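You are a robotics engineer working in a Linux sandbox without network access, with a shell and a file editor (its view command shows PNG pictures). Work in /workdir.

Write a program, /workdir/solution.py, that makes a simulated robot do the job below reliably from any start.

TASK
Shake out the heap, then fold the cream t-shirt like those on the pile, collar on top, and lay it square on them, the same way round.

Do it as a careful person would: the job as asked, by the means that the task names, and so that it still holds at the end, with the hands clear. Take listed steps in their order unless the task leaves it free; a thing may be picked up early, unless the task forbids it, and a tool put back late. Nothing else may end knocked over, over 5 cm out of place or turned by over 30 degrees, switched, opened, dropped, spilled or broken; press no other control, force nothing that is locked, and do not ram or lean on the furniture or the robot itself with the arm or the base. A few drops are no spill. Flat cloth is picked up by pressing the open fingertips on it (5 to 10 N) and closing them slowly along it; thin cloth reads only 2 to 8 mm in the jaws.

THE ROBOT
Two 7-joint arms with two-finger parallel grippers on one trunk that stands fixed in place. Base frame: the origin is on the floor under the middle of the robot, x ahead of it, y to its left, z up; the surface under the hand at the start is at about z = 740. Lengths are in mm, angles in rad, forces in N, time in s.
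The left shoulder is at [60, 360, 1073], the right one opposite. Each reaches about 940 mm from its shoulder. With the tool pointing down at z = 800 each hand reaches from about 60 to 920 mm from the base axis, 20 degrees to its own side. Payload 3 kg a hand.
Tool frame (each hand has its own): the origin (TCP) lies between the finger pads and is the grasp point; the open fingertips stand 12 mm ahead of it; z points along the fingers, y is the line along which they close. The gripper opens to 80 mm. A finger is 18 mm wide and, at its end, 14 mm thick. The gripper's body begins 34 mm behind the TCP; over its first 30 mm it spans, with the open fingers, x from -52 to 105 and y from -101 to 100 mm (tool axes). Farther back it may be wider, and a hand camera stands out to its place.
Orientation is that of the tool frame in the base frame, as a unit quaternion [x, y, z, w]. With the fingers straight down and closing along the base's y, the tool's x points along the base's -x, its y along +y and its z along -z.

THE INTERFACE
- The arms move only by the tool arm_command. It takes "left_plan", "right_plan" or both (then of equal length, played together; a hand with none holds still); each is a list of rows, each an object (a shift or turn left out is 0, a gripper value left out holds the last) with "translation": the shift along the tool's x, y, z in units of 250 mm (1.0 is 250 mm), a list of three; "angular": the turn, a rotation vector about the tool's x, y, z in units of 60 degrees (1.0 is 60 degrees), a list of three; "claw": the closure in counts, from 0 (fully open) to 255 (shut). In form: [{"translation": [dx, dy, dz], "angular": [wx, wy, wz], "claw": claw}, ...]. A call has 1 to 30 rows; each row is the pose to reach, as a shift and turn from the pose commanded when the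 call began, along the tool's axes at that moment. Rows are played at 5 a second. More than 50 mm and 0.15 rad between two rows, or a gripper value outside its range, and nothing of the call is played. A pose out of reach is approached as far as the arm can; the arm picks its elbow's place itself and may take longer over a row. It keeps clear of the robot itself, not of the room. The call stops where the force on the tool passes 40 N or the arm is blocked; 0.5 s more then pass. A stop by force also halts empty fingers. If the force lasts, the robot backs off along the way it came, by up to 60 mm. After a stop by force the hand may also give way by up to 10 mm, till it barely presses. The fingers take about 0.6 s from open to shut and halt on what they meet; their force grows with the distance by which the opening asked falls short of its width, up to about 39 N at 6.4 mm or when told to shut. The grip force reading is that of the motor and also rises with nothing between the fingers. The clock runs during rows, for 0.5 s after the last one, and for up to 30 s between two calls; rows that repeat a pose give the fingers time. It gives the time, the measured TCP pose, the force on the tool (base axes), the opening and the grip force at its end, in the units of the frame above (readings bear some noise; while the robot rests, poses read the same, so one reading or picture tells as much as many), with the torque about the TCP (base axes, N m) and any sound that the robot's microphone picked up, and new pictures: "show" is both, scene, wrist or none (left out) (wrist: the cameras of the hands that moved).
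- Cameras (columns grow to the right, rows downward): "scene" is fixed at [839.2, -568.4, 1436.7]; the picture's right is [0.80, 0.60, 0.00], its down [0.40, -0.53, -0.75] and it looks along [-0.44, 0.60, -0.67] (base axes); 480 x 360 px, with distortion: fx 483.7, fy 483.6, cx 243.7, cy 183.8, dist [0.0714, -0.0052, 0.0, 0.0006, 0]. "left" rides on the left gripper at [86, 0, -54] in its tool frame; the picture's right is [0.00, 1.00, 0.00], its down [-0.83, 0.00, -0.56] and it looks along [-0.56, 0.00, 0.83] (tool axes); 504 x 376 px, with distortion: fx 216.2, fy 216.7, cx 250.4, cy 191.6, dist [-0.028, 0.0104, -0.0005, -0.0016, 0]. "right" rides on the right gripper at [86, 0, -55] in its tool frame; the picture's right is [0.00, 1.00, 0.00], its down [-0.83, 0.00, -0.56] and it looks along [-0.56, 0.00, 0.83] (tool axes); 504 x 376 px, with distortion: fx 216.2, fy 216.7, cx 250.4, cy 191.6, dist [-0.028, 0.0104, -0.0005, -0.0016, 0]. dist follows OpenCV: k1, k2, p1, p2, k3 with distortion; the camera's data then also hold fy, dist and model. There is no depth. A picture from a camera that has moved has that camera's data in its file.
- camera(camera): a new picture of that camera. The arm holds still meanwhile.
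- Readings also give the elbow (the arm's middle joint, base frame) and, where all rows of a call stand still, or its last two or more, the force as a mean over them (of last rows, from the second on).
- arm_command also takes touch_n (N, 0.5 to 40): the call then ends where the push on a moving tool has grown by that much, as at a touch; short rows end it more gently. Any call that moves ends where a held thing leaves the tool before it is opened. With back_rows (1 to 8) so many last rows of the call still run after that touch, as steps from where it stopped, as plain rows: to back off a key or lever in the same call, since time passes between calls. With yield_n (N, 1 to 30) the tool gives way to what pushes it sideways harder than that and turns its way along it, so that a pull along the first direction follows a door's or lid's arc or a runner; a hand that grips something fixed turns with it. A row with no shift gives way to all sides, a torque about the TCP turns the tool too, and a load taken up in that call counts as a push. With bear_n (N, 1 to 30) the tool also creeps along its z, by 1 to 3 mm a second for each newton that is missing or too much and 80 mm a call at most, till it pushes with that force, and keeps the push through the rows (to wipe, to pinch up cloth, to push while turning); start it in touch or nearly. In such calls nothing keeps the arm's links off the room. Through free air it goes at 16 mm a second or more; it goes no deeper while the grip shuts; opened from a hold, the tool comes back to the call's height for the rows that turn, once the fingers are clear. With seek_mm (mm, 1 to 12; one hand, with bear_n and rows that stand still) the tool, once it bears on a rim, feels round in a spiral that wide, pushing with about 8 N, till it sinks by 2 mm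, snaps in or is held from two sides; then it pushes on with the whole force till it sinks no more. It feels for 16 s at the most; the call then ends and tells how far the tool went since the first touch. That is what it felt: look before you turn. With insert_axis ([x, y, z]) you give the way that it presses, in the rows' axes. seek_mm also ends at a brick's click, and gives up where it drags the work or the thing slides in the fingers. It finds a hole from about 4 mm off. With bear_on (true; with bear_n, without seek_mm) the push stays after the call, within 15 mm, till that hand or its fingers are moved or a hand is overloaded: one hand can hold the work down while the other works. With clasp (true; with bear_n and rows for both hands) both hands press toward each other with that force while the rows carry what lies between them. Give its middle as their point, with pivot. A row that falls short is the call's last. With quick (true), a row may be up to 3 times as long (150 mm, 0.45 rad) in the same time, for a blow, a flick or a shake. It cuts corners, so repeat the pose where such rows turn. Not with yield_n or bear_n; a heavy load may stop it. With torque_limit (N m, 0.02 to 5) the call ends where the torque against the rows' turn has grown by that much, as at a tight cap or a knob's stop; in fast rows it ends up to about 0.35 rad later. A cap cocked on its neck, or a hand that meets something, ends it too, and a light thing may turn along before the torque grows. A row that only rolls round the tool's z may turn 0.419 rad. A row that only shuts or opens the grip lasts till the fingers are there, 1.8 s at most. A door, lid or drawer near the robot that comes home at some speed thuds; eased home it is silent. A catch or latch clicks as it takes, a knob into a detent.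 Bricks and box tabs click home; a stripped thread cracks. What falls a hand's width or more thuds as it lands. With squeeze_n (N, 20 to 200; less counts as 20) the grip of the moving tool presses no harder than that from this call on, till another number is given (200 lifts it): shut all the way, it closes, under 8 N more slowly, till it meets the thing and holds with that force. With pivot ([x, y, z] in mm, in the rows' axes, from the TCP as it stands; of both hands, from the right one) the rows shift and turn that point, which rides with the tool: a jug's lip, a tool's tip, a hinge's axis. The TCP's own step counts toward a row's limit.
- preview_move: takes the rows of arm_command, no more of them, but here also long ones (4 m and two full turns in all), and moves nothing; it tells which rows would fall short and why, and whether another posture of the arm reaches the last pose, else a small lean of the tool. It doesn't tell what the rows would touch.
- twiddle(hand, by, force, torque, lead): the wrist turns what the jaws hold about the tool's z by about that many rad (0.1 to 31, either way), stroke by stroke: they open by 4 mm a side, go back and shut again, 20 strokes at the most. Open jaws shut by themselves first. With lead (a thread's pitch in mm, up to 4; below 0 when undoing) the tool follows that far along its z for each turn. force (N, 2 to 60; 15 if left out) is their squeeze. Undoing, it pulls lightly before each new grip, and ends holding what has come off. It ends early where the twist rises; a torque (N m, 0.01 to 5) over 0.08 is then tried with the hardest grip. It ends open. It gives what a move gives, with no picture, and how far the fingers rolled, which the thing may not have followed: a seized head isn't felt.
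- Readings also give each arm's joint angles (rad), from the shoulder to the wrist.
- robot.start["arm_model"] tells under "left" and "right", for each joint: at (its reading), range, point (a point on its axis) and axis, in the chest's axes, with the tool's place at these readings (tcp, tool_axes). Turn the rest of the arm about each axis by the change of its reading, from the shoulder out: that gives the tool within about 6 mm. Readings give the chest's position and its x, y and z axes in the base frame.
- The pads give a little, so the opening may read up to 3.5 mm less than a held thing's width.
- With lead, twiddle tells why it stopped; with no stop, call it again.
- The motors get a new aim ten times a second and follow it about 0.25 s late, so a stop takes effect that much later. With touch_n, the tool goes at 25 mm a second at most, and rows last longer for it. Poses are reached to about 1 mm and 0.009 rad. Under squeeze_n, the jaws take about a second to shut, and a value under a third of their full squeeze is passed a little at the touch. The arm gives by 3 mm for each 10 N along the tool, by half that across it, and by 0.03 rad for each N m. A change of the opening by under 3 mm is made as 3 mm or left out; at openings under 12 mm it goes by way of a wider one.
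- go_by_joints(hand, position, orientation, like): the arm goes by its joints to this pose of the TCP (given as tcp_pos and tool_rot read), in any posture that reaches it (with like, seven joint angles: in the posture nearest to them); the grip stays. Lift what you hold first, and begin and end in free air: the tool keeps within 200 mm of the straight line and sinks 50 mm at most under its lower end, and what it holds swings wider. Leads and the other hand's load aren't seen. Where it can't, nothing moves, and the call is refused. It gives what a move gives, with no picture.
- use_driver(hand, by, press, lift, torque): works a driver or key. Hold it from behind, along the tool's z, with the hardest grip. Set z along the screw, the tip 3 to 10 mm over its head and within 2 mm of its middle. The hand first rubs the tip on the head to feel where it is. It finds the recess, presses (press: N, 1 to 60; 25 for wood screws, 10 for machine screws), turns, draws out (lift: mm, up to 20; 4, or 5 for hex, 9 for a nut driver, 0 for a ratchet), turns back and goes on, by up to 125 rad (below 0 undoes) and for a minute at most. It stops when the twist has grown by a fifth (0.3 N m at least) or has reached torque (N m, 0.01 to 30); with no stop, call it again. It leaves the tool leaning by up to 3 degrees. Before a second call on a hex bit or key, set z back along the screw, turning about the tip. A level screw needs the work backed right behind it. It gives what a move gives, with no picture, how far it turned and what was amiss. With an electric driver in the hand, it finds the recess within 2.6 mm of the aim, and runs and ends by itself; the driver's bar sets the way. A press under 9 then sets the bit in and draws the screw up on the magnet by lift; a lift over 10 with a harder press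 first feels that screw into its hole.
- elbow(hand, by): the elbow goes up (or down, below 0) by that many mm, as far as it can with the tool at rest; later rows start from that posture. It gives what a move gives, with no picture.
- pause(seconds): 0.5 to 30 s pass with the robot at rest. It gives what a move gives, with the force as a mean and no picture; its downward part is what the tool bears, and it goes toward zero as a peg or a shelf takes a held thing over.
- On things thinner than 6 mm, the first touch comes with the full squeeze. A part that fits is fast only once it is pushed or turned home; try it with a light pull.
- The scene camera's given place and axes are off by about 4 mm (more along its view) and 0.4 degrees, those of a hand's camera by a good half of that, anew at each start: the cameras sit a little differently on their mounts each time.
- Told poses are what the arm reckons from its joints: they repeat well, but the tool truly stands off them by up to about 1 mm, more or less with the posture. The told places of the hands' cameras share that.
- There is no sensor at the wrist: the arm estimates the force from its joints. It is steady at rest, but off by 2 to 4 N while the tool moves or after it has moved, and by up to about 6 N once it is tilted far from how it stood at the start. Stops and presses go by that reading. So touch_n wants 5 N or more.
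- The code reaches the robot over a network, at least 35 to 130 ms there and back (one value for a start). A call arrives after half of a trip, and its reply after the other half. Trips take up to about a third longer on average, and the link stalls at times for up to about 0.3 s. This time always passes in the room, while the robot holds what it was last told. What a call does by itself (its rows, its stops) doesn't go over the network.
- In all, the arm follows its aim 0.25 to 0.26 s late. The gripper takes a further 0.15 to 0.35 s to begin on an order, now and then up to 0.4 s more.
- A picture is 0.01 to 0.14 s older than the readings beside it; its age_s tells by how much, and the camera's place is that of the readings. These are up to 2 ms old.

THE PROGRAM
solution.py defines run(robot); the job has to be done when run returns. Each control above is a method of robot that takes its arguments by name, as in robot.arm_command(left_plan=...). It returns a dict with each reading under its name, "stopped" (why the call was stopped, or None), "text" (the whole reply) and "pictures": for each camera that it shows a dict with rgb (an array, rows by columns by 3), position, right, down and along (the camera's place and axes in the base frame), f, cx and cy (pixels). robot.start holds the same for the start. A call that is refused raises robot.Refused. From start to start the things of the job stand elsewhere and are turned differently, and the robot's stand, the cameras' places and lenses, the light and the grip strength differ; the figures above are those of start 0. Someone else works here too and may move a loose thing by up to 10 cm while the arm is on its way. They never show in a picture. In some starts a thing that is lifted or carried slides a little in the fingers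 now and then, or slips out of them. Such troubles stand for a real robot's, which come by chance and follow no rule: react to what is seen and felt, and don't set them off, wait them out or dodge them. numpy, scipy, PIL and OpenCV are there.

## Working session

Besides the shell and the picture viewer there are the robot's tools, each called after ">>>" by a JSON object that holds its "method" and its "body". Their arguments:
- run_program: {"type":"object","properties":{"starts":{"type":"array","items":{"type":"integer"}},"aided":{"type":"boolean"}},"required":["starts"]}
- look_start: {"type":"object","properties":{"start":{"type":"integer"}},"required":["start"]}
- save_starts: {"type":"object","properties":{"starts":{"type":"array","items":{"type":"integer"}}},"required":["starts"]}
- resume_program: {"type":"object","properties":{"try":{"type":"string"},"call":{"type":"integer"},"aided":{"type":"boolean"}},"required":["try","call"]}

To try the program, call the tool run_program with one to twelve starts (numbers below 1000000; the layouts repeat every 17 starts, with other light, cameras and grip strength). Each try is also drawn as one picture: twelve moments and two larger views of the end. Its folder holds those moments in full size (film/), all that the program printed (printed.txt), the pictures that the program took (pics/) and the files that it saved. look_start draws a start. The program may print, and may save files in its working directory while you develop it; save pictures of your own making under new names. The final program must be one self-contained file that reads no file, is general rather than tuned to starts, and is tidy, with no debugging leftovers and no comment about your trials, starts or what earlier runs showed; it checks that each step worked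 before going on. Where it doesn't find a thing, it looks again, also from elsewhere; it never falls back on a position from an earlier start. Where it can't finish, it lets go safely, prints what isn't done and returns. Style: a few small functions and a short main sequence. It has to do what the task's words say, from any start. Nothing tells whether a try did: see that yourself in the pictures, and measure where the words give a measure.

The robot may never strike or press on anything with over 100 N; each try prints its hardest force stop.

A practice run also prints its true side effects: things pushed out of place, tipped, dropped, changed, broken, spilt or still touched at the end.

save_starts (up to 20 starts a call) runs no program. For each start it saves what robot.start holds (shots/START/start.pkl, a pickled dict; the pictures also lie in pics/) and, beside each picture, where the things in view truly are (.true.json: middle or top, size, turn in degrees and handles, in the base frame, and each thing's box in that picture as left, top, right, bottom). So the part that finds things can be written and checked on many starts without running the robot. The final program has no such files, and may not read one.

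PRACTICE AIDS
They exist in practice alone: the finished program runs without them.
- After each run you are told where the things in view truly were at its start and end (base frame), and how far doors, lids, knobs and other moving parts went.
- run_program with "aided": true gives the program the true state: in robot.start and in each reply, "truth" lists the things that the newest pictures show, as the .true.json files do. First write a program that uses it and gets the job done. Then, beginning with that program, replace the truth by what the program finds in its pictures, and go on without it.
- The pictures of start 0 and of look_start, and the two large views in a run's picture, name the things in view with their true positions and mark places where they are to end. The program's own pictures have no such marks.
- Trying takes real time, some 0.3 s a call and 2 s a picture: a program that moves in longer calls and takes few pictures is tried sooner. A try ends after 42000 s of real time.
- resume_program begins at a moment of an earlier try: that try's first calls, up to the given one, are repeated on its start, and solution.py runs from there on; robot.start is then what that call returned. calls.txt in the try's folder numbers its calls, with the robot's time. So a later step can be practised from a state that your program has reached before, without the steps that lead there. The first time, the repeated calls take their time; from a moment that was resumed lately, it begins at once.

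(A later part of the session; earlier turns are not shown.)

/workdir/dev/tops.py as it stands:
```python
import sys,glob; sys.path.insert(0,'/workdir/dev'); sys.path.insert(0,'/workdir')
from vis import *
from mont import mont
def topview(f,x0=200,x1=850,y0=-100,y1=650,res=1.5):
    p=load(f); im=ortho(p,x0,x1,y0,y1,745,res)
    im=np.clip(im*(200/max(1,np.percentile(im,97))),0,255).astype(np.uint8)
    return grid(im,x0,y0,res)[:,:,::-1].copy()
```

>>> {"method": "run_program", "body": {"starts": [14,31,48,65,82,99,116,133,150,167,184,201], "aided": true}}

```text
start 14: the program crashed; ended at 100 s after 49 calls; force stops 0; side effects: none; picture: runs/015_start14/film.png
truly, at the start (base frame, mm): cream t-shirt middle [547.0, 103.0, 773.0], its own corners (two of the hem, then the upper outer ends) [[536.0, 53.0, 775.0], [520.0, 71.0, 741.0], [541.0, 143.0, 741.0], [607.0, -1.0, 751.0]], the middle of its top edge [608.0, 117.0, 742.0], 17% lying open; small green olive panel middle [424.0, 557.0, 800.0], turned -90.0 degrees; small blue lily panel middle [494.0, 585.0, 800.0], turned -90.0 degrees; folded cream t-shirt middle [544.0, -327.0, 771.0], turned -78.0 degrees; small red jug panel middle [564.0, 613.0, 800.0], turned -90.0 degrees; folded cream t-shirt middle [555.0, -315.0, 750.0], turned -81.0 degrees
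truly, at the end (base frame, mm): cream t-shirt middle [543.0, 46.0, 755.0], its own corners (two of the hem, then the upper outer ends) [[635.0, 263.0, 742.0], [737.0, 69.0, 744.0], [543.0, -139.0, 749.0], [568.0, -3.0, 777.0]], the middle of its top edge [438.0, -12.0, 756.0], 39% lying open; folded cream t-shirt middle [555.0, -315.0, 750.0], turned -81.0 degrees; folded cream t-shirt middle [544.0, -327.0, 771.0], turned -78.0 degrees
Traceback (most recent call last):
  File "solution.py", line 233, in run
    scoop(A,{h:(p[:2],T,44,t) for h,(p,t) in P.items()},z=760)
    ~~~~~^^^^^^^^^^^^^^^^^^^^^^^^^^^^^^^^^^^^^^^^^^^^^^^^^^^^^
  File "solution.py", line 133, in scoop
    A.play({h:[(P3(e-o*((b-gap)/2*(1-f)+(b-3)*f),z+(5 if i==0 else 0)),A.att(h),claw((b+gap)*(1-f))) for i,f in enumerate(F)] for h,(e,o,b,t) in spots.items()},bear_n=force)
    ~~~~~~^^^^^^^^^^^^^^^^^^^^^^^^^^^^^^^^^^^^^^^^^^^^^^^^^^^^^^^^^^^^^^^^^^^^^^^^^^^^^^^^^^^^^^^^^^^^^^^^^^^^^^^^^^^^^^^^^^^^^^^^^^^^^^^^^^^^^^^^^^^^^^^^^^^^^^^^^^^^^^^^^^^
  File "solution.py", line 59, in play
    self.last = self.robot.arm_command(**plans, **opt)
                ~~~~~~~~~~~~~~~~~~~~~~^^^^^^^^^^^^^^^^
Refused: row 1 steps farther than a row can; nothing moved

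start 31: the program ran to its end; ended at 60 s after 26 calls; force stops 0; side effects: none; picture: runs/015_start31/film.png
truly, at the start (base frame, mm): cream t-shirt middle [547.0, 103.0, 773.0], its own corners (two of the hem, then the upper outer ends) [[536.0, 53.0, 775.0], [520.0, 71.0, 741.0], [541.0, 143.0, 741.0], [607.0, -1.0, 751.0]], the middle of its top edge [608.0, 117.0, 742.0], 17% lying open; folded cream t-shirt middle [544.0, -327.0, 771.0], turned -78.0 degrees; folded cream t-shirt middle [555.0, -315.0, 750.0], turned -81.0 degrees; small blue lily panel middle [494.0, 585.0, 800.0], turned -90.0 degrees; small green olive panel middle [424.0, 557.0, 800.0], turned -90.0 degrees; small red jug panel middle [564.0, 613.0, 800.0], turned -90.0 degrees
truly, at the end (base frame, mm): cream t-shirt middle [475.0, 123.0, 747.0], its own corners (two of the hem, then the upper outer ends) [[663.0, 280.0, 742.0], [729.0, 24.0, 742.0], [406.0, -71.0, 741.0], [375.0, 264.0, 789.0]], the middle of its top edge [332.0, 70.0, 761.0], 80% lying open; folded cream t-shirt middle [544.0, -327.0, 771.0], turned -78.0 degrees; folded cream t-shirt middle [555.0, -315.0, 750.0], turned -81.0 degrees; small green olive panel middle [424.0, 557.0, 800.0], turned -90.0 degrees; small blue lily panel middle [494.0, 585.0, 800.0], turned -90.0 degrees

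start 48: the program ran to its end; ended at 72 s after 27 calls; force stops 0; side effects: none; picture: runs/015_start48/film.png
truly, at the start (base frame, mm): cream t-shirt middle [547.0, 103.0, 773.0], its own corners (two of the hem, then the upper outer ends) [[536.0, 53.0, 775.0], [520.0, 71.0, 741.0], [541.0, 143.0, 741.0], [607.0, -1.0, 751.0]], the middle of its top edge [608.0, 117.0, 742.0], 17% lying open; small blue lily panel middle [494.0, 585.0, 800.0], turned -90.0 degrees; folded cream t-shirt middle [544.0, -327.0, 771.0], turned -78.0 degrees; small green olive panel middle [424.0, 557.0, 800.0], turned -90.0 degrees; small red jug panel middle [564.0, 613.0, 800.0], turned -90.0 degrees; folded cream t-shirt middle [555.0, -315.0, 750.0], turned -81.0 degrees
truly, at the end (base frame, mm): cream t-shirt middle [430.0, 119.0, 747.0], its own corners (two of the hem, then the upper outer ends) [[571.0, 364.0, 742.0], [701.0, 42.0, 742.0], [414.0, -59.0, 756.0], [377.0, 308.0, 746.0]], the middle of its top edge [375.0, 46.0, 758.0], 72% lying open; folded cream t-shirt middle [544.0, -327.0, 771.0], turned -78.0 degrees; folded cream t-shirt middle [555.0, -315.0, 750.0], turned -81.0 degrees; small green olive panel middle [424.0, 557.0, 800.0], turned -90.0 degrees; small blue lily panel middle [494.0, 585.0, 800.0], turned -90.0 degrees

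start 65: the program ran to its end; ended at 57 s after 26 calls; force stops 0; side effects: none; picture: runs/015_start65/film.png
truly, at the start (base frame, mm): cream t-shirt middle [547.0, 103.0, 773.0], its own corners (two of the hem, then the upper outer ends) [[536.0, 53.0, 775.0], [520.0, 71.0, 741.0], [541.0, 143.0, 741.0], [607.0, -1.0, 751.0]], the middle of its top edge [608.0, 117.0, 742.0], 17% lying open; small green olive panel middle [424.0, 557.0, 800.0], turned -90.0 degrees; small blue lily panel middle [494.0, 585.0, 800.0], turned -90.0 degrees; small red jug panel middle [564.0, 613.0, 800.0], turned -90.0 degrees; folded cream t-shirt middle [544.0, -327.0, 771.0], turned -78.0 degrees; folded cream t-shirt middle [555.0, -315.0, 750.0], turned -81.0 degrees
truly, at the end (base frame, mm): cream t-shirt middle [454.0, 133.0, 747.0], its own corners (two of the hem, then the upper outer ends) [[588.0, 372.0, 751.0], [736.0, 76.0, 753.0], [442.0, -113.0, 741.0], [416.0, 275.0, 759.0]], the middle of its top edge [322.0, 71.0, 757.0], 77% lying open; folded cream t-shirt middle [544.0, -327.0, 771.0], turned -78.0 degrees; folded cream t-shirt middle [555.0, -315.0, 750.0], turned -81.0 degrees; small green olive panel middle [424.0, 557.0, 800.0], turned -90.0 degrees; small blue lily panel middle [494.0, 585.0, 800.0], turned -90.0 degrees

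start 82: the program ran to its end; ended at 63 s after 27 calls; force stops 1, the hardest at 58 N; side effects: none; picture: runs/015_start82/film.png
truly, at the start (base frame, mm): cream t-shirt middle [547.0, 103.0, 773.0], its own corners (two of the hem, then the upper outer ends) [[536.0, 53.0, 775.0], [520.0, 71.0, 741.0], [541.0, 143.0, 741.0], [607.0, -1.0, 751.0]], the middle of its top edge [608.0, 117.0, 742.0], 17% lying open; folded cream t-shirt middle [544.0, -327.0, 771.0], turned -78.0 degrees; folded cream t-shirt middle [555.0, -315.0, 750.0], turned -81.0 degrees; small green olive panel middle [424.0, 557.0, 800.0], turned -90.0 degrees; small blue lily panel middle [494.0, 585.0, 800.0], turned -90.0 degrees; brass finial nut middle [334.0, 560.0, 754.0], turned 90.0 degrees; small red jug panel middle [564.0, 613.0, 800.0], turned -90.0 degrees; brass finial nut middle [334.0, 625.0, 754.0], turned 90.0 degrees
truly, at the end (base frame, mm): cream t-shirt middle [460.0, 95.0, 747.0], its own corners (two of the hem, then the upper outer ends) [[588.0, 46.0, 746.0], [350.0, -188.0, 744.0], [662.0, -32.0, 749.0], [366.0, 372.0, 752.0]], the middle of its top edge [570.0, 234.0, 742.0], 60% lying open; folded cream t-shirt middle [544.0, -327.0, 771.0], turned -78.0 degrees; folded cream t-shirt middle [555.0, -315.0, 750.0], turned -81.0 degrees; small green olive panel middle [424.0, 557.0, 800.0], turned -90.0 degrees; small blue lily panel middle [494.0, 585.0, 800.0], turned -90.0 degrees

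start 99: the program ran to its end; ended at 141 s after 65 calls; force stops 0; side effects: none; picture: runs/015_start99/film.png
truly, at the start (base frame, mm): cream t-shirt middle [547.0, 103.0, 773.0], its own corners (two of the hem, then the upper outer ends) [[536.0, 53.0, 775.0], [520.0, 71.0, 741.0], [541.0, 143.0, 741.0], [607.0, -1.0, 751.0]], the middle of its top edge [608.0, 117.0, 742.0], 17% lying open; small green olive panel middle [424.0, 557.0, 800.0], turned -90.0 degrees; small blue lily panel middle [494.0, 585.0, 800.0], turned -90.0 degrees; small red jug panel middle [564.0, 613.0, 800.0], turned -90.0 degrees; folded cream t-shirt middle [544.0, -327.0, 771.0], turned -78.0 degrees; folded cream t-shirt middle [555.0, -315.0, 750.0], turned -81.0 degrees
truly, at the end (base frame, mm): cream t-shirt middle [495.0, 107.0, 754.0], its own corners (two of the hem, then the upper outer ends) [[667.0, 257.0, 764.0], [717.0, 23.0, 751.0], [440.0, 155.0, 776.0], [480.0, 80.0, 775.0]], the middle of its top edge [355.0, 51.0, 744.0], 44% lying open; folded cream t-shirt middle [544.0, -327.0, 771.0], turned -78.0 degrees; folded cream t-shirt middle [555.0, -315.0, 750.0], turned -81.0 degrees

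start 116: the program crashed; ended at 106 s after 50 calls; force stops 0; side effects: none; picture: runs/015_start116/film.png
truly, at the start (base frame, mm): cream t-shirt middle [547.0, 103.0, 773.0], its own corners (two of the hem, then the upper outer ends) [[536.0, 53.0, 775.0], [520.0, 72.0, 741.0], [541.0, 143.0, 741.0], [607.0, -1.0, 751.0]], the middle of its top edge [608.0, 117.0, 742.0], 17% lying open; small green olive panel middle [424.0, 557.0, 800.0], turned -90.0 degrees; small blue lily panel middle [494.0, 585.0, 800.0], turned -90.0 degrees; small red jug panel middle [564.0, 613.0, 800.0], turned -90.0 degrees; folded cream t-shirt middle [545.0, -327.0, 771.0], turned -78.0 degrees; folded cream t-shirt middle [555.0, -315.0, 750.0], turned -80.0 degrees
truly, at the end (base frame, mm): cream t-shirt middle [512.0, -3.0, 755.0], its own corners (two of the hem, then the upper outer ends) [[539.0, 192.0, 742.0], [722.0, 68.0, 742.0], [471.0, -137.0, 755.0], [531.0, -49.0, 763.0]], the middle of its top edge [384.0, -97.0, 761.0], 38% lying open; folded cream t-shirt middle [545.0, -327.0, 771.0], turned -78.0 degrees; folded cream t-shirt middle [555.0, -315.0, 750.0], turned -80.0 degrees
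Traceback (most recent call last):
  File "solution.py", line 233, in run
    scoop(A,{h:(p[:2],T,44,t) for h,(p,t) in P.items()},z=760)
    ~~~~~^^^^^^^^^^^^^^^^^^^^^^^^^^^^^^^^^^^^^^^^^^^^^^^^^^^^^
  File "solution.py", line 133, in scoop
    A.play({h:[(P3(e-o*((b-gap)/2*(1-f)+(b-3)*f),z+(5 if i==0 else 0)),A.att(h),claw((b+gap)*(1-f))) for i,f in enumerate(F)] for h,(e,o,b,t) in spots.items()},bear_n=force)
    ~~~~~~^^^^^^^^^^^^^^^^^^^^^^^^^^^^^^^^^^^^^^^^^^^^^^^^^^^^^^^^^^^^^^^^^^^^^^^^^^^^^^^^^^^^^^^^^^^^^^^^^^^^^^^^^^^^^^^^^^^^^^^^^^^^^^^^^^^^^^^^^^^^^^^^^^^^^^^^^^^^^^^^^^^
  File "solution.py", line 59, in play
    self.last = self.robot.arm_command(**plans, **opt)
                ~~~~~~~~~~~~~~~~~~~~~~^^^^^^^^^^^^^^^^
Refused: row 1 steps farther than a row can; nothing moved

start 133: the program ran to its end; ended at 64 s after 27 calls; force stops 0; side effects: none; picture: runs/015_start133/film.png
truly, at the start (base frame, mm): cream t-shirt middle [547.0, 103.0, 773.0], its own corners (two of the hem, then the upper outer ends) [[536.0, 53.0, 775.0], [520.0, 71.0, 741.0], [541.0, 143.0, 741.0], [607.0, -1.0, 751.0]], the middle of its top edge [608.0, 117.0, 742.0], 17% lying open; small blue lily panel middle [494.0, 585.0, 800.0], turned -90.0 degrees; small green olive panel middle [424.0, 557.0, 800.0], turned -90.0 degrees; small red jug panel middle [564.0, 613.0, 800.0], turned -90.0 degrees
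truly, at the end (base frame, mm): cream t-shirt middle [486.0, 120.0, 746.0], its own corners (two of the hem, then the upper outer ends) [[656.0, 239.0, 749.0], [746.0, 39.0, 742.0], [417.0, -42.0, 741.0], [428.0, 200.0, 758.0]], the middle of its top edge [321.0, 74.0, 765.0], 79% lying open; folded cream t-shirt middle [544.0, -327.0, 771.0], turned -78.0 degrees; folded cream t-shirt middle [555.0, -315.0, 750.0], turned -81.0 degrees; small green olive panel middle [424.0, 557.0, 800.0], turned -90.0 degrees; small blue lily panel middle [494.0, 585.0, 800.0], turned -90.0 degrees

start 150: the program crashed; ended at 107 s after 50 calls; force stops 0; side effects: none; picture: runs/015_start150/film.png
truly, at the start (base frame, mm): cream t-shirt middle [547.0, 103.0, 773.0], its own corners (two of the hem, then the upper outer ends) [[536.0, 53.0, 775.0], [520.0, 71.0, 741.0], [541.0, 143.0, 741.0], [607.0, -1.0, 751.0]], the middle of its top edge [608.0, 117.0, 742.0], 17% lying open; small green olive panel middle [424.0, 557.0, 800.0], turned -90.0 degrees; small blue lily panel middle [494.0, 585.0, 800.0], turned -90.0 degrees; folded cream t-shirt middle [544.0, -327.0, 771.0], turned -78.0 degrees; folded cream t-shirt middle [555.0, -315.0, 750.0], turned -81.0 degrees; brass finial nut middle [334.0, 560.0, 754.0], turned 90.0 degrees; small red jug panel middle [564.0, 613.0, 800.0], turned -90.0 degrees; brass finial nut middle [334.0, 625.0, 754.0], turned 90.0 degrees
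truly, at the end (base frame, mm): cream t-shirt middle [496.0, 97.0, 755.0], its own corners (two of the hem, then the upper outer ends) [[645.0, 220.0, 752.0], [730.0, 78.0, 751.0], [503.0, 68.0, 787.0], [493.0, 70.0, 782.0]], the middle of its top edge [364.0, 23.0, 761.0], 47% lying open; folded cream t-shirt middle [544.0, -327.0, 771.0], turned -78.0 degrees; folded cream t-shirt middle [555.0, -315.0, 750.0], turned -81.0 degrees
Traceback (most recent call last):
  File "solution.py", line 233, in run
    scoop(A,{h:(p[:2],T,44,t) for h,(p,t) in P.items()},z=760)
    ~~~~~^^^^^^^^^^^^^^^^^^^^^^^^^^^^^^^^^^^^^^^^^^^^^^^^^^^^^
  File "solution.py", line 133, in scoop
    A.play({h:[(P3(e-o*((b-gap)/2*(1-f)+(b-3)*f),z+(5 if i==0 else 0)),A.att(h),claw((b+gap)*(1-f))) for i,f in enumerate(F)] for h,(e,o,b,t) in spots.items()},bear_n=force)
    ~~~~~~^^^^^^^^^^^^^^^^^^^^^^^^^^^^^^^^^^^^^^^^^^^^^^^^^^^^^^^^^^^^^^^^^^^^^^^^^^^^^^^^^^^^^^^^^^^^^^^^^^^^^^^^^^^^^^^^^^^^^^^^^^^^^^^^^^^^^^^^^^^^^^^^^^^^^^^^^^^^^^^^^^^
  File "solution.py", line 59, in play
    self.last = self.robot.arm_command(**plans, **opt)
                ~~~~~~~~~~~~~~~~~~~~~~^^^^^^^^^^^^^^^^
Refused: row 1 steps farther than a row can; nothing moved

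start 167: the program ran to its end; ended at 61 s after 27 calls; force stops 0; side effects: none; picture: runs/015_start167/film.png
truly, at the start (base frame, mm): cream t-shirt middle [547.0, 103.0, 773.0], its own corners (two of the hem, then the upper outer ends) [[536.0, 53.0, 775.0], [520.0, 71.0, 741.0], [541.0, 143.0, 741.0], [607.0, -1.0, 751.0]], the middle of its top edge [608.0, 117.0, 742.0], 17% lying open; folded cream t-shirt middle [544.0, -327.0, 771.0], turned -78.0 degrees; small green olive panel middle [424.0, 557.0, 800.0], turned -90.0 degrees; folded cream t-shirt middle [555.0, -315.0, 750.0], turned -81.0 degrees; small blue lily panel middle [494.0, 585.0, 800.0], turned -90.0 degrees; small red jug panel middle [564.0, 613.0, 800.0], turned -90.0 degrees; brass finial nut middle [334.0, 560.0, 754.0], turned 90.0 degrees
truly, at the end (base frame, mm): cream t-shirt middle [488.0, 119.0, 745.0], its own corners (two of the hem, then the upper outer ends) [[675.0, 237.0, 744.0], [764.0, 37.0, 742.0], [447.0, -142.0, 741.0], [430.0, 204.0, 762.0]], the middle of its top edge [322.0, 69.0, 765.0], 82% lying open; folded cream t-shirt middle [544.0, -327.0, 771.0], turned -78.0 degrees; folded cream t-shirt middle [555.0, -315.0, 750.0], turned -81.0 degrees; small green olive panel middle [424.0, 557.0, 800.0], turned -90.0 degrees; small blue lily panel middle [494.0, 585.0, 800.0], turned -90.0 degrees

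start 184: the program ran to its end; ended at 62 s after 27 calls; force stops 0; side effects: none; picture: runs/015_start184/film.png
truly, at the start (base frame, mm): cream t-shirt middle [547.0, 103.0, 773.0], its own corners (two of the hem, then the upper outer ends) [[536.0, 53.0, 775.0], [520.0, 71.0, 741.0], [541.0, 143.0, 741.0], [607.0, -1.0, 751.0]], the middle of its top edge [608.0, 117.0, 742.0], 17% lying open; small green olive panel middle [424.0, 557.0, 800.0], turned -90.0 degrees; small blue lily panel middle [494.0, 585.0, 800.0], turned -90.0 degrees; small red jug panel middle [564.0, 613.0, 800.0], turned -90.0 degrees; folded cream t-shirt middle [544.0, -327.0, 771.0], turned -78.0 degrees; folded cream t-shirt middle [555.0, -315.0, 750.0], turned -81.0 degrees
truly, at the end (base frame, mm): cream t-shirt middle [528.0, 216.0, 752.0], its own corners (two of the hem, then the upper outer ends) [[671.0, 254.0, 742.0], [741.0, 224.0, 741.0], [646.0, 124.0, 741.0], [435.0, 232.0, 766.0]], the middle of its top edge [438.0, 222.0, 746.0], 44% lying open; folded cream t-shirt middle [544.0, -327.0, 771.0], turned -78.0 degrees; folded cream t-shirt middle [555.0, -315.0, 750.0], turned -81.0 degrees; small green olive panel middle [424.0, 557.0, 800.0], turned -90.0 degrees; small blue lily panel middle [494.0, 585.0, 800.0], turned -90.0 degrees

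start 201: the program ran to its end; ended at 62 s after 27 calls; force stops 0; side effects: none; picture: runs/015_start201/film.png
truly, at the start (base frame, mm): cream t-shirt middle [547.0, 103.0, 773.0], its own corners (two of the hem, then the upper outer ends) [[536.0, 53.0, 775.0], [520.0, 71.0, 741.0], [541.0, 143.0, 741.0], [607.0, -1.0, 751.0]], the middle of its top edge [608.0, 117.0, 742.0], 17% lying open; small green olive panel middle [424.0, 557.0, 800.0], turned -90.0 degrees; small blue lily panel middle [494.0, 585.0, 800.0], turned -90.0 degrees; folded cream t-shirt middle [544.0, -327.0, 771.0], turned -78.0 degrees; small red jug panel middle [564.0, 613.0, 800.0], turned -90.0 degrees; brass finial nut middle [334.0, 560.0, 754.0], turned 90.0 degrees; folded cream t-shirt middle [555.0, -315.0, 750.0], turned -81.0 degrees; brass finial nut middle [334.0, 625.0, 754.0], turned 90.0 degrees
truly, at the end (base frame, mm): cream t-shirt middle [458.0, 117.0, 747.0], its own corners (two of the hem, then the upper outer ends) [[616.0, 341.0, 742.0], [738.0, 28.0, 752.0], [405.0, -99.0, 741.0], [398.0, 251.0, 782.0]], the middle of its top edge [318.0, 72.0, 762.0], 79% lying open; folded cream t-shirt middle [544.0, -327.0, 771.0], turned -78.0 degrees; folded cream t-shirt middle [555.0, -315.0, 750.0], turned -81.0 degrees; small green olive panel middle [424.0, 557.0, 800.0], turned -90.0 degrees; small blue lily panel middle [494.0, 585.0, 800.0], turned -90.0 degrees
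```

```bash
cd /workdir; ls runs/015_start31/pics; cat dev/tv.py; cat mont.py; cut -c1-220 runs/015_start31/log.txt
```

```text
000_left.json
000_left.png
000_right.json
000_right.png
000_scene.json
000_scene.png
008_right.json
008_right.png
017_left.json
017_left.png
018_right.json
018_right.png
026_scene.json
026_scene.png
034_left.json
034_left.png
035_right.json
035_right.png
import sys; sys.path.insert(0,'/workdir/dev')
from tops import *
# usage: tv.py out cols y0 y1 res files...
out,cols,y0,y1,res=sys.argv[1],int(sys.argv[2]),int(sys.argv[3]),int(sys.argv[4]),float(sys.argv[5])
F=sys.argv[6:]
mont([topview(f,200,880,y0,y1,res) for f in F],cols,out,1.0,[f.split('/')[1][4:]+' '+f.split('/')[-1][:-4] for f in F])
import sys,cv2,numpy as np
def mont(files,cols,out,scale=1.0,labels=None):
    ims=[cv2.imread(f) if isinstance(f,str) else f for f in files]
    h=max(i.shape[0] for i in ims);w=max(i.shape[1] for i in ims)
    rows=(len(ims)+cols-1)//cols
    M=np.zeros((rows*h,cols*w,3),np.uint8)
    for k,i in enumerate(ims):
        r,c=divmod(k,cols);M[r*h:r*h+i.shape[0],c*w:c*w+i.shape[1]]=i
        if labels: cv2.putText(M,str(labels[k]),(c*w+4,r*h+16),0,0.55,(0,255,255),2)
    if scale!=1: M=cv2.resize(M,None,fx=scale,fy=scale,interpolation=cv2.INTER_AREA if scale<1 else cv2.INTER_CUBIC)
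    cv2.imwrite(out,M)
if __name__=='__main__':
    mont(sys.argv[4:],int(sys.argv[2]),sys.argv[1],float(sys.argv[3]),[f.split('/')[-1] for f in sys.argv[4:]])
VARIANT 31 100 scoop tip 25 R
TRUTH [536, 53, 775] [520, 71, 741] [541, 143, 741] [607, -1, 751] [608, 117, 742] 0.17 832.0
== heap
[3.9 r44] l [607, 9, 770] w55.1 g0.0 f[-0.7, -0.2, 0.6] r [400, -330, 1100] w79.9 g0.1 f[1.2, -1.2, -1.6] 
[4.7 r74] l [607, 9, 756] w55.1 g0.0 f[-0.3, 0.5, 3.7] 
[6.8 r255] l [608, 9, 756] w4.8 g30.7 f[-1.4, 1.1, 2.0] 
[13.0 r710] l [467, 62, 1519] w4.4 g30.9 f[-1.8, -1.9, -1.8] r [360, -240, 1029] w79.9 g0.0 f[0.9, -0.4, -0.5] 
[14.8 r208] l [467, 62, 1519] w4.4 g30.9 f[-1.4, -1.5, -2.2] 
== air
pic right
TRUTH [481, 35, 1198] [524, 95, 1033] [495, -10, 1066] [473, 81, 1506] [424, 61, 1314] 0.1 1545.0
[18.0 r310] r [522, 105, 1053] w79.9 g0.1 f[0.5, -1.0, -0.4] 
[23.6 r445] r [522, 104, 1053] w3.3 g8.5 f[1.6, -0.6, -0.9] 
== diag
[29.5 r398] l [369, 348, 775] w4.4 g30.9 f[-1.3, -0.5, 0.0] r [365, -167, 775] w3.3 g8.9 f[1.8, 0.4, 0.0] 
[30.5 r57] l [369, 348, 776] w40.3 g0.1 f[-1.5, -0.7, -0.2] r [365, -167, 776] w40.3 g0.0 f[1.8, 1.0, 0.2] 
[33.3 r67] l [519, 301, 1102] w79.9 g0.1 f[-1.6, -1.0, 0.4] r [520, -40, 1101] w79.9 g0.1 f[0.4, 0.6, -0.4] 
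pic left
TRUTH [584, 52, 746] [353, -188, 743] [658, -36, 748] [359, 374, 754] [563, 232, 742] 0.59 774.0
pic right
TRUTH [584, 52, 746] [353, -188, 743] [658, -36, 748] [359, 374, 754] [563, 232, 742] 0.59 774.0
== shoulders
[36.1 r27] l [414, 296, 769] w35.1 g0.1 f[-1.0, -0.2, 0.3] r [629, 109, 769] w35.1 g0.1 f[1.5, 0.6, -0.9] 
[38.3 r100] l [412, 282, 755] w3.3 g31.1 f[-0.3, 0.3, 4.9] r [615, 108, 754] w2.2 g9.6 f[2.5, 1.0, 5.7] 
[42.2 r185] l [562, 218, 1287] w3.0 g30.7 f[-0.7, -1.2, -1.4] r [559, -37, 1286] w2.2 g9.6 f[-0.6, 1.4, -1.5] 
[43.4 r40] l [560, 234, 1289] w3.0 g31.2 f[-0.9, -2.6, -1.6] r [560, -54, 1290] w2.2 g9.9 f[1.8, 2.1, -0.1] 
half 141.25
[46.1 r104] l [560, 234, 1290] w3.3 g31.2 f[-1.9, -1.7, -0.7] r [560, -54, 1290] w2.2 g10.1 f[2.0, 1.4, -1.5] 
pic scene
TRUTH [522, 263, 900] [547, 2, 840] [530, -118, 1159] [615, 245, 1228] [586, 78, 1252] 0.14 1299.0
[51.4 r188] l [325, 232, 768] w3.0 g30.9 f[-0.7, -0.1, 0.3] r [326, -51, 768] w2.2 g9.8 f[0.8, 2.6, -1.1] 
[52.8 r45] l [325, 232, 769] w30.0 g0.2 f[-0.7, -0.3, 0.3] r [325, -51, 769] w30.3 g0.0 f[0.0, 2.3, -0.9] 
[56.1 r43] l [520, 260, 1100] w79.9 g0.0 f[-1.2, 0.3, 0.6] r [519, -80, 1102] w79.9 g0.2 f[1.3, 0.3, 0.9] 
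unwind left [1.12, -0.38, -0.83, 2.26, -0.3, 1.17, -0.77] [0.365, -0.251, -0.141, 2.267, -0.037, 1.127, -0.977] 2.0
unwind right [1.52, -0.1, -0.95, 2.06, -0.09, 1.14, -0.61] [0.625, -0.054, -0.077, 2.056, -0.007, 1.134, -0.668] 2.3
pic left
TRUTH [663, 280, 742] [729, 24, 742] [406, -71, 741] [375, 264, 789] [332, 70, 761] 0.8 789.0
pic right
TRUTH [663, 280, 742] [729, 24, 742] [406, -71, 741] [375, 264, 789] [332, 70, 761] 0.8 789.0
L 373.121963974248 W 264.3709515056448
not flat
```

View /workdir/runs/015_start31/film.png

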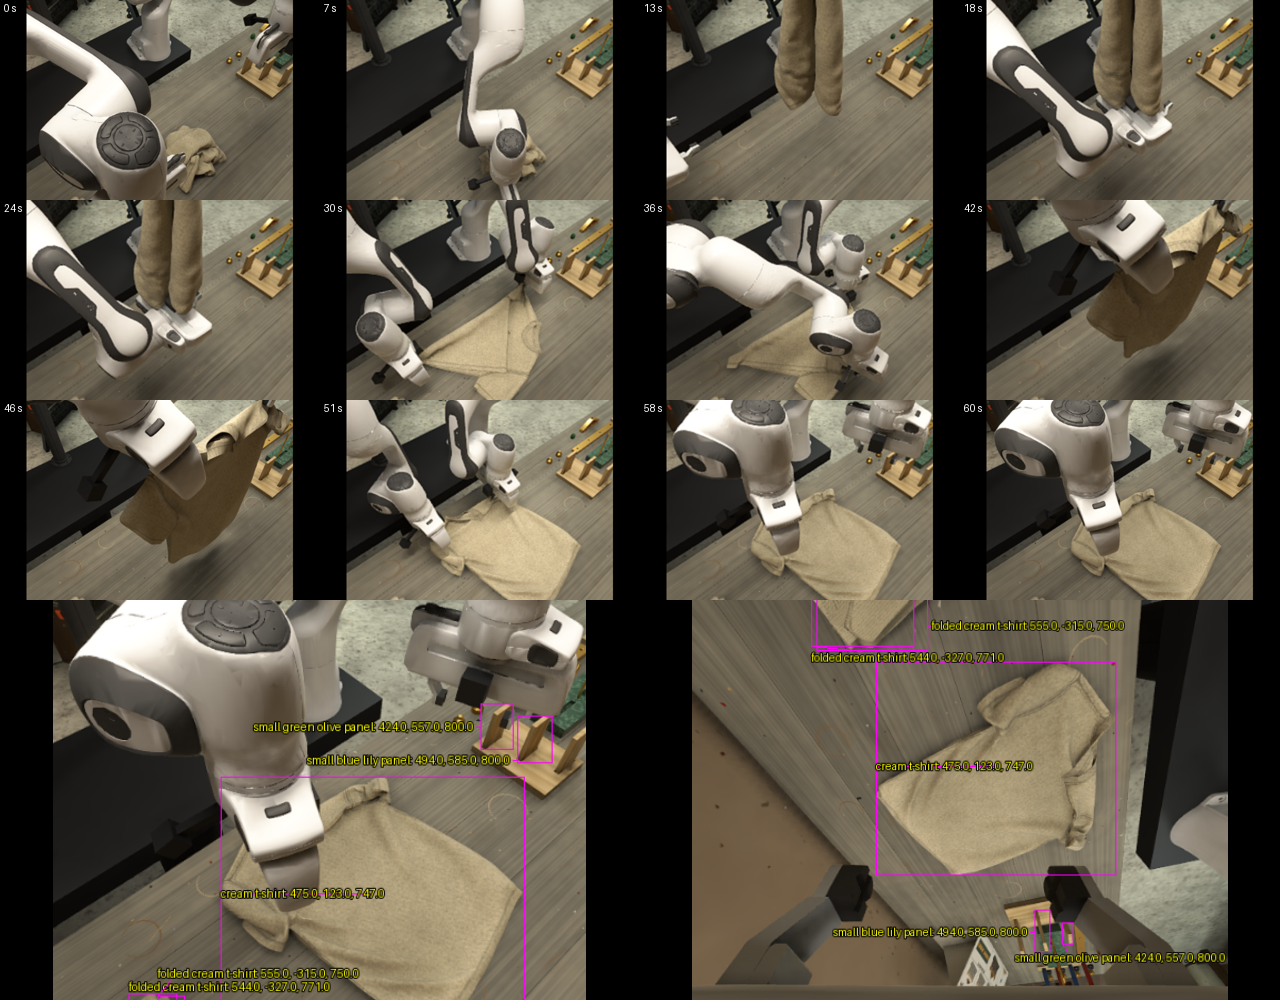

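```bash
cd /workdir; F=""; G=""; for n in 14 31 48 65 82 99 116 133 150 167 184 201; do L=($(ls runs/015_start$n/pics/*_left.png)); G="$G ${L[1]}"; F="$F ${L[2]}"; done; python3 dev/tv.py /tmp/a.png 4 -250 450 1.6 $F;  python3 dev/tv.py /tmp/b.png 4 -250 450 1.6 $G; for n in 14 31 48 65 82 99 116 133 150 167 184 201; do head -1 runs/015_start$n/log.txt; grep -a -A5 "== shoulders" runs/015_start$n/log.txt | tail -4| cut -c1-150; grep -a -A1 "pic scene" runs/015_start$n/log.txt | head -2 | tail -1; done
```

```text
VARIANT 14 70 scoop tip 25 R
[42.8 r119] l [434, 276, 755] w3.4 g43.9 f[1.0, 2.0, 5.7] r [599, 133, 755] w2.2 g22.4 f[1.7, 0.3, 6.6] 
[46.5 r181] l [560, 191, 1288] w3.4 g44.7 f[-0.8, 1.2, 1.6] r [561, -12, 1287] w2.2 g22.8 f[0.3, 0.1, -0.1] 
[47.8 r49] l [560, 208, 1290] w3.4 g43.6 f[-1.4, 0.2, 2.3] r [560, -28, 1290] w2.2 g22.0 f[1.1, 2.4, 1.5] 
half 115.05
TRUTH [544, 255, 872] [549, -1, 827] [531, -95, 1131] [603, 199, 1164] [592, 82, 1273] 0.12 1309.0
VARIANT 31 100 scoop tip 25 R
[38.3 r100] l [412, 282, 755] w3.3 g31.1 f[-0.3, 0.3, 4.9] r [615, 108, 754] w2.2 g9.6 f[2.5, 1.0, 5.7] 
[42.2 r185] l [562, 218, 1287] w3.0 g30.7 f[-0.7, -1.2, -1.4] r [559, -37, 1286] w2.2 g9.6 f[-0.6, 1.4, -1.5] 
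[43.4 r40] l [560, 234, 1289] w3.0 g31.2 f[-0.9, -2.6, -1.6] r [560, -54, 1290] w2.2 g9.9 f[1.8, 2.1, -0.1] 
half 141.25
TRUTH [522, 263, 900] [547, 2, 840] [530, -118, 1159] [615, 245, 1228] [586, 78, 1252] 0.14 1299.0
VARIANT 48 100 ridge tip 0 R
[48.0 r146] l [411, 285, 757] w4.8 g29.4 f[-0.7, 0.3, 4.3] r [623, 101, 754] w3.0 g33.5 f[1.2, -2.5, 4.3] 
[51.9 r298] l [560, 219, 1288] w4.8 g28.3 f[-1.9, -0.7, 0.5] r [559, -36, 1287] w3.0 g32.5 f[0.2, -0.5, -1.9] 
[53.2 r183] l [561, 235, 1291] w4.8 g29.0 f[-2.1, -1.1, -0.2] r [560, -54, 1290] w3.0 g33.3 f[-1.6, -1.3, -1.0] 
half 141.35
TRUTH [644, 238, 998] [540, 33, 867] [569, -75, 1163] [626, 255, 1239] [573, 49, 1218] 0.14 1298.0
VARIANT 65 100 scoop pit 0 R
[34.9 r130] l [412, 276, 755] w5.7 g2.7 f[0.0, 0.5, 4.3] r [615, 100, 754] w2.4 g12.6 f[2.0, 1.5, 7.1] 
[38.7 r200] l [560, 220, 1288] w3.6 g34.0 f[1.4, 0.4, 1.1] r [562, -36, 1286] w2.4 g12.3 f[1.0, 1.1, -1.4] 
[40.0 r59] l [560, 234, 1289] w3.6 g33.2 f[2.1, 0.0, 1.1] r [560, -54, 1290] w2.4 g12.6 f[0.7, 0.9, 0.2] 
half 140.85
TRUTH [638, 263, 983] [549, 51, 847] [534, -128, 1160] [623, 254, 1218] [583, 76, 1250] 0.15 1297.0
VARIANT 82 70 scoop tip 25 Q
[41.5 r61] l [451, 293, 755] w35.0 g0.1 f[1.9, -2.0, 1.8] r [624, 141, 756] w35.0 g0.0 f[0.2, 1.0, 1.3] stopped in row 4 (left hand): the force on the
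[45.3 r58] l [561, 192, 1288] w0.0 g27.0 f[-0.2, -0.3, -0.8] r [561, -14, 1289] w0.0 g26.9 f[0.9, 1.4, -0.6] 
[46.6 r5] l [560, 208, 1290] w0.0 g27.4 f[-0.3, -2.1, -0.3] r [560, -29, 1290] w0.0 g26.6 f[0.6, 1.6, -1.0] 
half 115.45
TRUTH [588, 46, 746] [350, -188, 744] [662, -32, 749] [366, 372, 752] [570, 234, 742] 0.6 778.0
VARIANT 99 100 scoop tip 0 Q
[41.3 r106] l [404, 292, 757] w5.4 g5.1 f[-0.1, 2.4, 7.6] r [606, 117, 755] w2.9 g29.4 f[3.5, 2.6, 5.8] 
[45.2 r195] l [559, 221, 1288] w2.9 g44.6 f[-1.1, 2.4, 0.6] r [561, -38, 1289] w2.9 g29.6 f[2.6, 2.9, -0.3] 
[46.4 r41] l [560, 234, 1290] w2.9 g43.8 f[0.6, 1.1, -0.5] r [560, -53, 1290] w2.9 g29.4 f[1.1, 1.5, 0.9] 
half 140.45
TRUTH [639, 279, 964] [541, 5, 848] [617, -87, 1165] [616, 217, 1243] [609, 57, 1240] 0.14 1296.0
VARIANT 116 85 scoop tip 25 Q
[43.0 r157] l [429, 284, 755] w3.8 g21.5 f[0.1, -0.7, 5.7] r [612, 125, 755] w2.3 g17.3 f[0.8, 0.7, 5.6] 
[46.8 r183] l [562, 204, 1287] w3.6 g22.3 f[-0.9, 0.4, -1.2] r [560, -24, 1288] w2.3 g17.4 f[0.5, 0.8, -0.4] 
[48.2 r51] l [560, 222, 1290] w3.6 g22.0 f[0.2, -0.2, -0.1] r [560, -42, 1290] w2.3 g17.8 f[-1.8, 1.9, 0.5] 
half 128.55
TRUTH [545, 232, 880] [556, -21, 834] [519, -47, 1144] [582, 197, 1185] [597, 80, 1282] 0.13 1313.0
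VARIANT 133 70 scoop tip 0 Q2
[42.6 r115] l [429, 272, 756] w3.5 g38.7 f[0.4, 1.9, 3.6] r [593, 129, 755] w2.5 g17.9 f[2.6, 1.0, 5.6] 
[46.4 r184] l [561, 192, 1289] w3.4 g39.4 f[0.9, 0.8, 0.2] r [558, -12, 1287] w2.4 g17.9 f[0.5, 0.0, -1.6] 
[47.6 r50] l [560, 209, 1290] w3.4 g38.4 f[0.6, -1.9, 0.0] r [560, -28, 1290] w2.4 g17.6 f[0.2, 2.1, -1.3] 
half 115.75
TRUTH [562, 230, 885] [551, 4, 824] [588, -84, 1129] [614, 212, 1172] [583, 75, 1268] 0.1 1310.0
VARIANT 150 100 scoop tip 25 Q2
[41.4 r106] l [397, 293, 758] w6.3 g5.0 f[0.4, 1.2, 6.1] r [600, 119, 755] w3.5 g7.8 f[2.4, 0.0, 6.5] 
[45.3 r212] l [563, 220, 1288] w3.8 g40.2 f[-1.5, -0.4, -2.1] r [562, -39, 1287] w3.5 g7.5 f[0.9, -0.1, 0.2] 
[46.6 r65] l [560, 235, 1290] w3.8 g40.2 f[-3.2, 0.2, 0.0] r [560, -54, 1290] w3.5 g8.0 f[0.4, 0.2, -0.9] 
half 141.2
TRUTH [600, 309, 959] [552, -1, 847] [624, -106, 1174] [608, 281, 1243] [584, 72, 1264] 0.13 1304.0
VARIANT 167 70 scoop pit 0 Q2
[37.5 r115] l [440, 278, 755] w3.5 g36.1 f[-0.1, 1.1, 6.6] r [604, 136, 755] w2.4 g10.7 f[3.0, 0.5, 5.7] 
[41.2 r182] l [559, 193, 1287] w3.5 g36.0 f[0.4, -0.2, 0.3] r [558, -12, 1286] w2.4 g10.7 f[-0.6, 0.3, -0.5] 
[42.4 r47] l [560, 209, 1290] w3.5 g35.7 f[-0.8, 0.0, 0.5] r [561, -28, 1289] w2.4 g10.4 f[-0.1, 1.2, -1.4] 
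half 115.55
TRUTH [546, 227, 885] [544, 13, 824] [592, -80, 1124] [610, 204, 1175] [587, 79, 1286] 0.11 1313.0
VARIANT 184 85 scoop tip 25 V
[39.3 r166] l [428, 272, 755] w4.5 g5.1 f[1.9, 1.4, 5.9] r [611, 113, 755] w0.0 g4.9 f[2.2, -0.1, 5.1] 
[43.1 r181] l [561, 206, 1287] w4.3 g5.6 f[-0.6, 0.2, -0.8] r [559, -24, 1287] w0.0 g4.8 f[-1.5, 0.4, -2.1] 
[44.3 r45] l [560, 221, 1290] w4.3 g5.6 f[1.4, 0.1, -0.8] r [561, -41, 1289] w0.0 g4.9 f[-0.7, 1.1, -2.1] 
half 128.4
TRUTH [552, 225, 890] [614, 212, 780] [617, 173, 910] [623, 237, 1184] [616, 228, 1183] 0.12 1292.0
VARIANT 201 120 scoop tip 25 Q2
[40.5 r153] l [396, 282, 756] w6.0 g3.4 f[-1.2, -0.1, 5.5] r [626, 84, 754] w2.5 g9.8 f[2.4, 1.9, 5.2] 
[44.3 r199] l [558, 234, 1288] w3.5 g27.4 f[-1.6, 1.5, -1.9] r [560, -55, 1288] w2.5 g9.8 f[0.4, 0.6, -0.2] 
[45.5 r58] l [560, 252, 1290] w3.5 g27.3 f[-2.7, 1.5, -1.9] r [560, -70, 1289] w2.5 g9.3 f[1.0, 0.7, -0.7] 
half 158.15
TRUTH [578, 328, 967] [574, 13, 851] [522, -87, 1174] [628, 256, 1248] [584, 79, 1241] 0.14 1293.0
```

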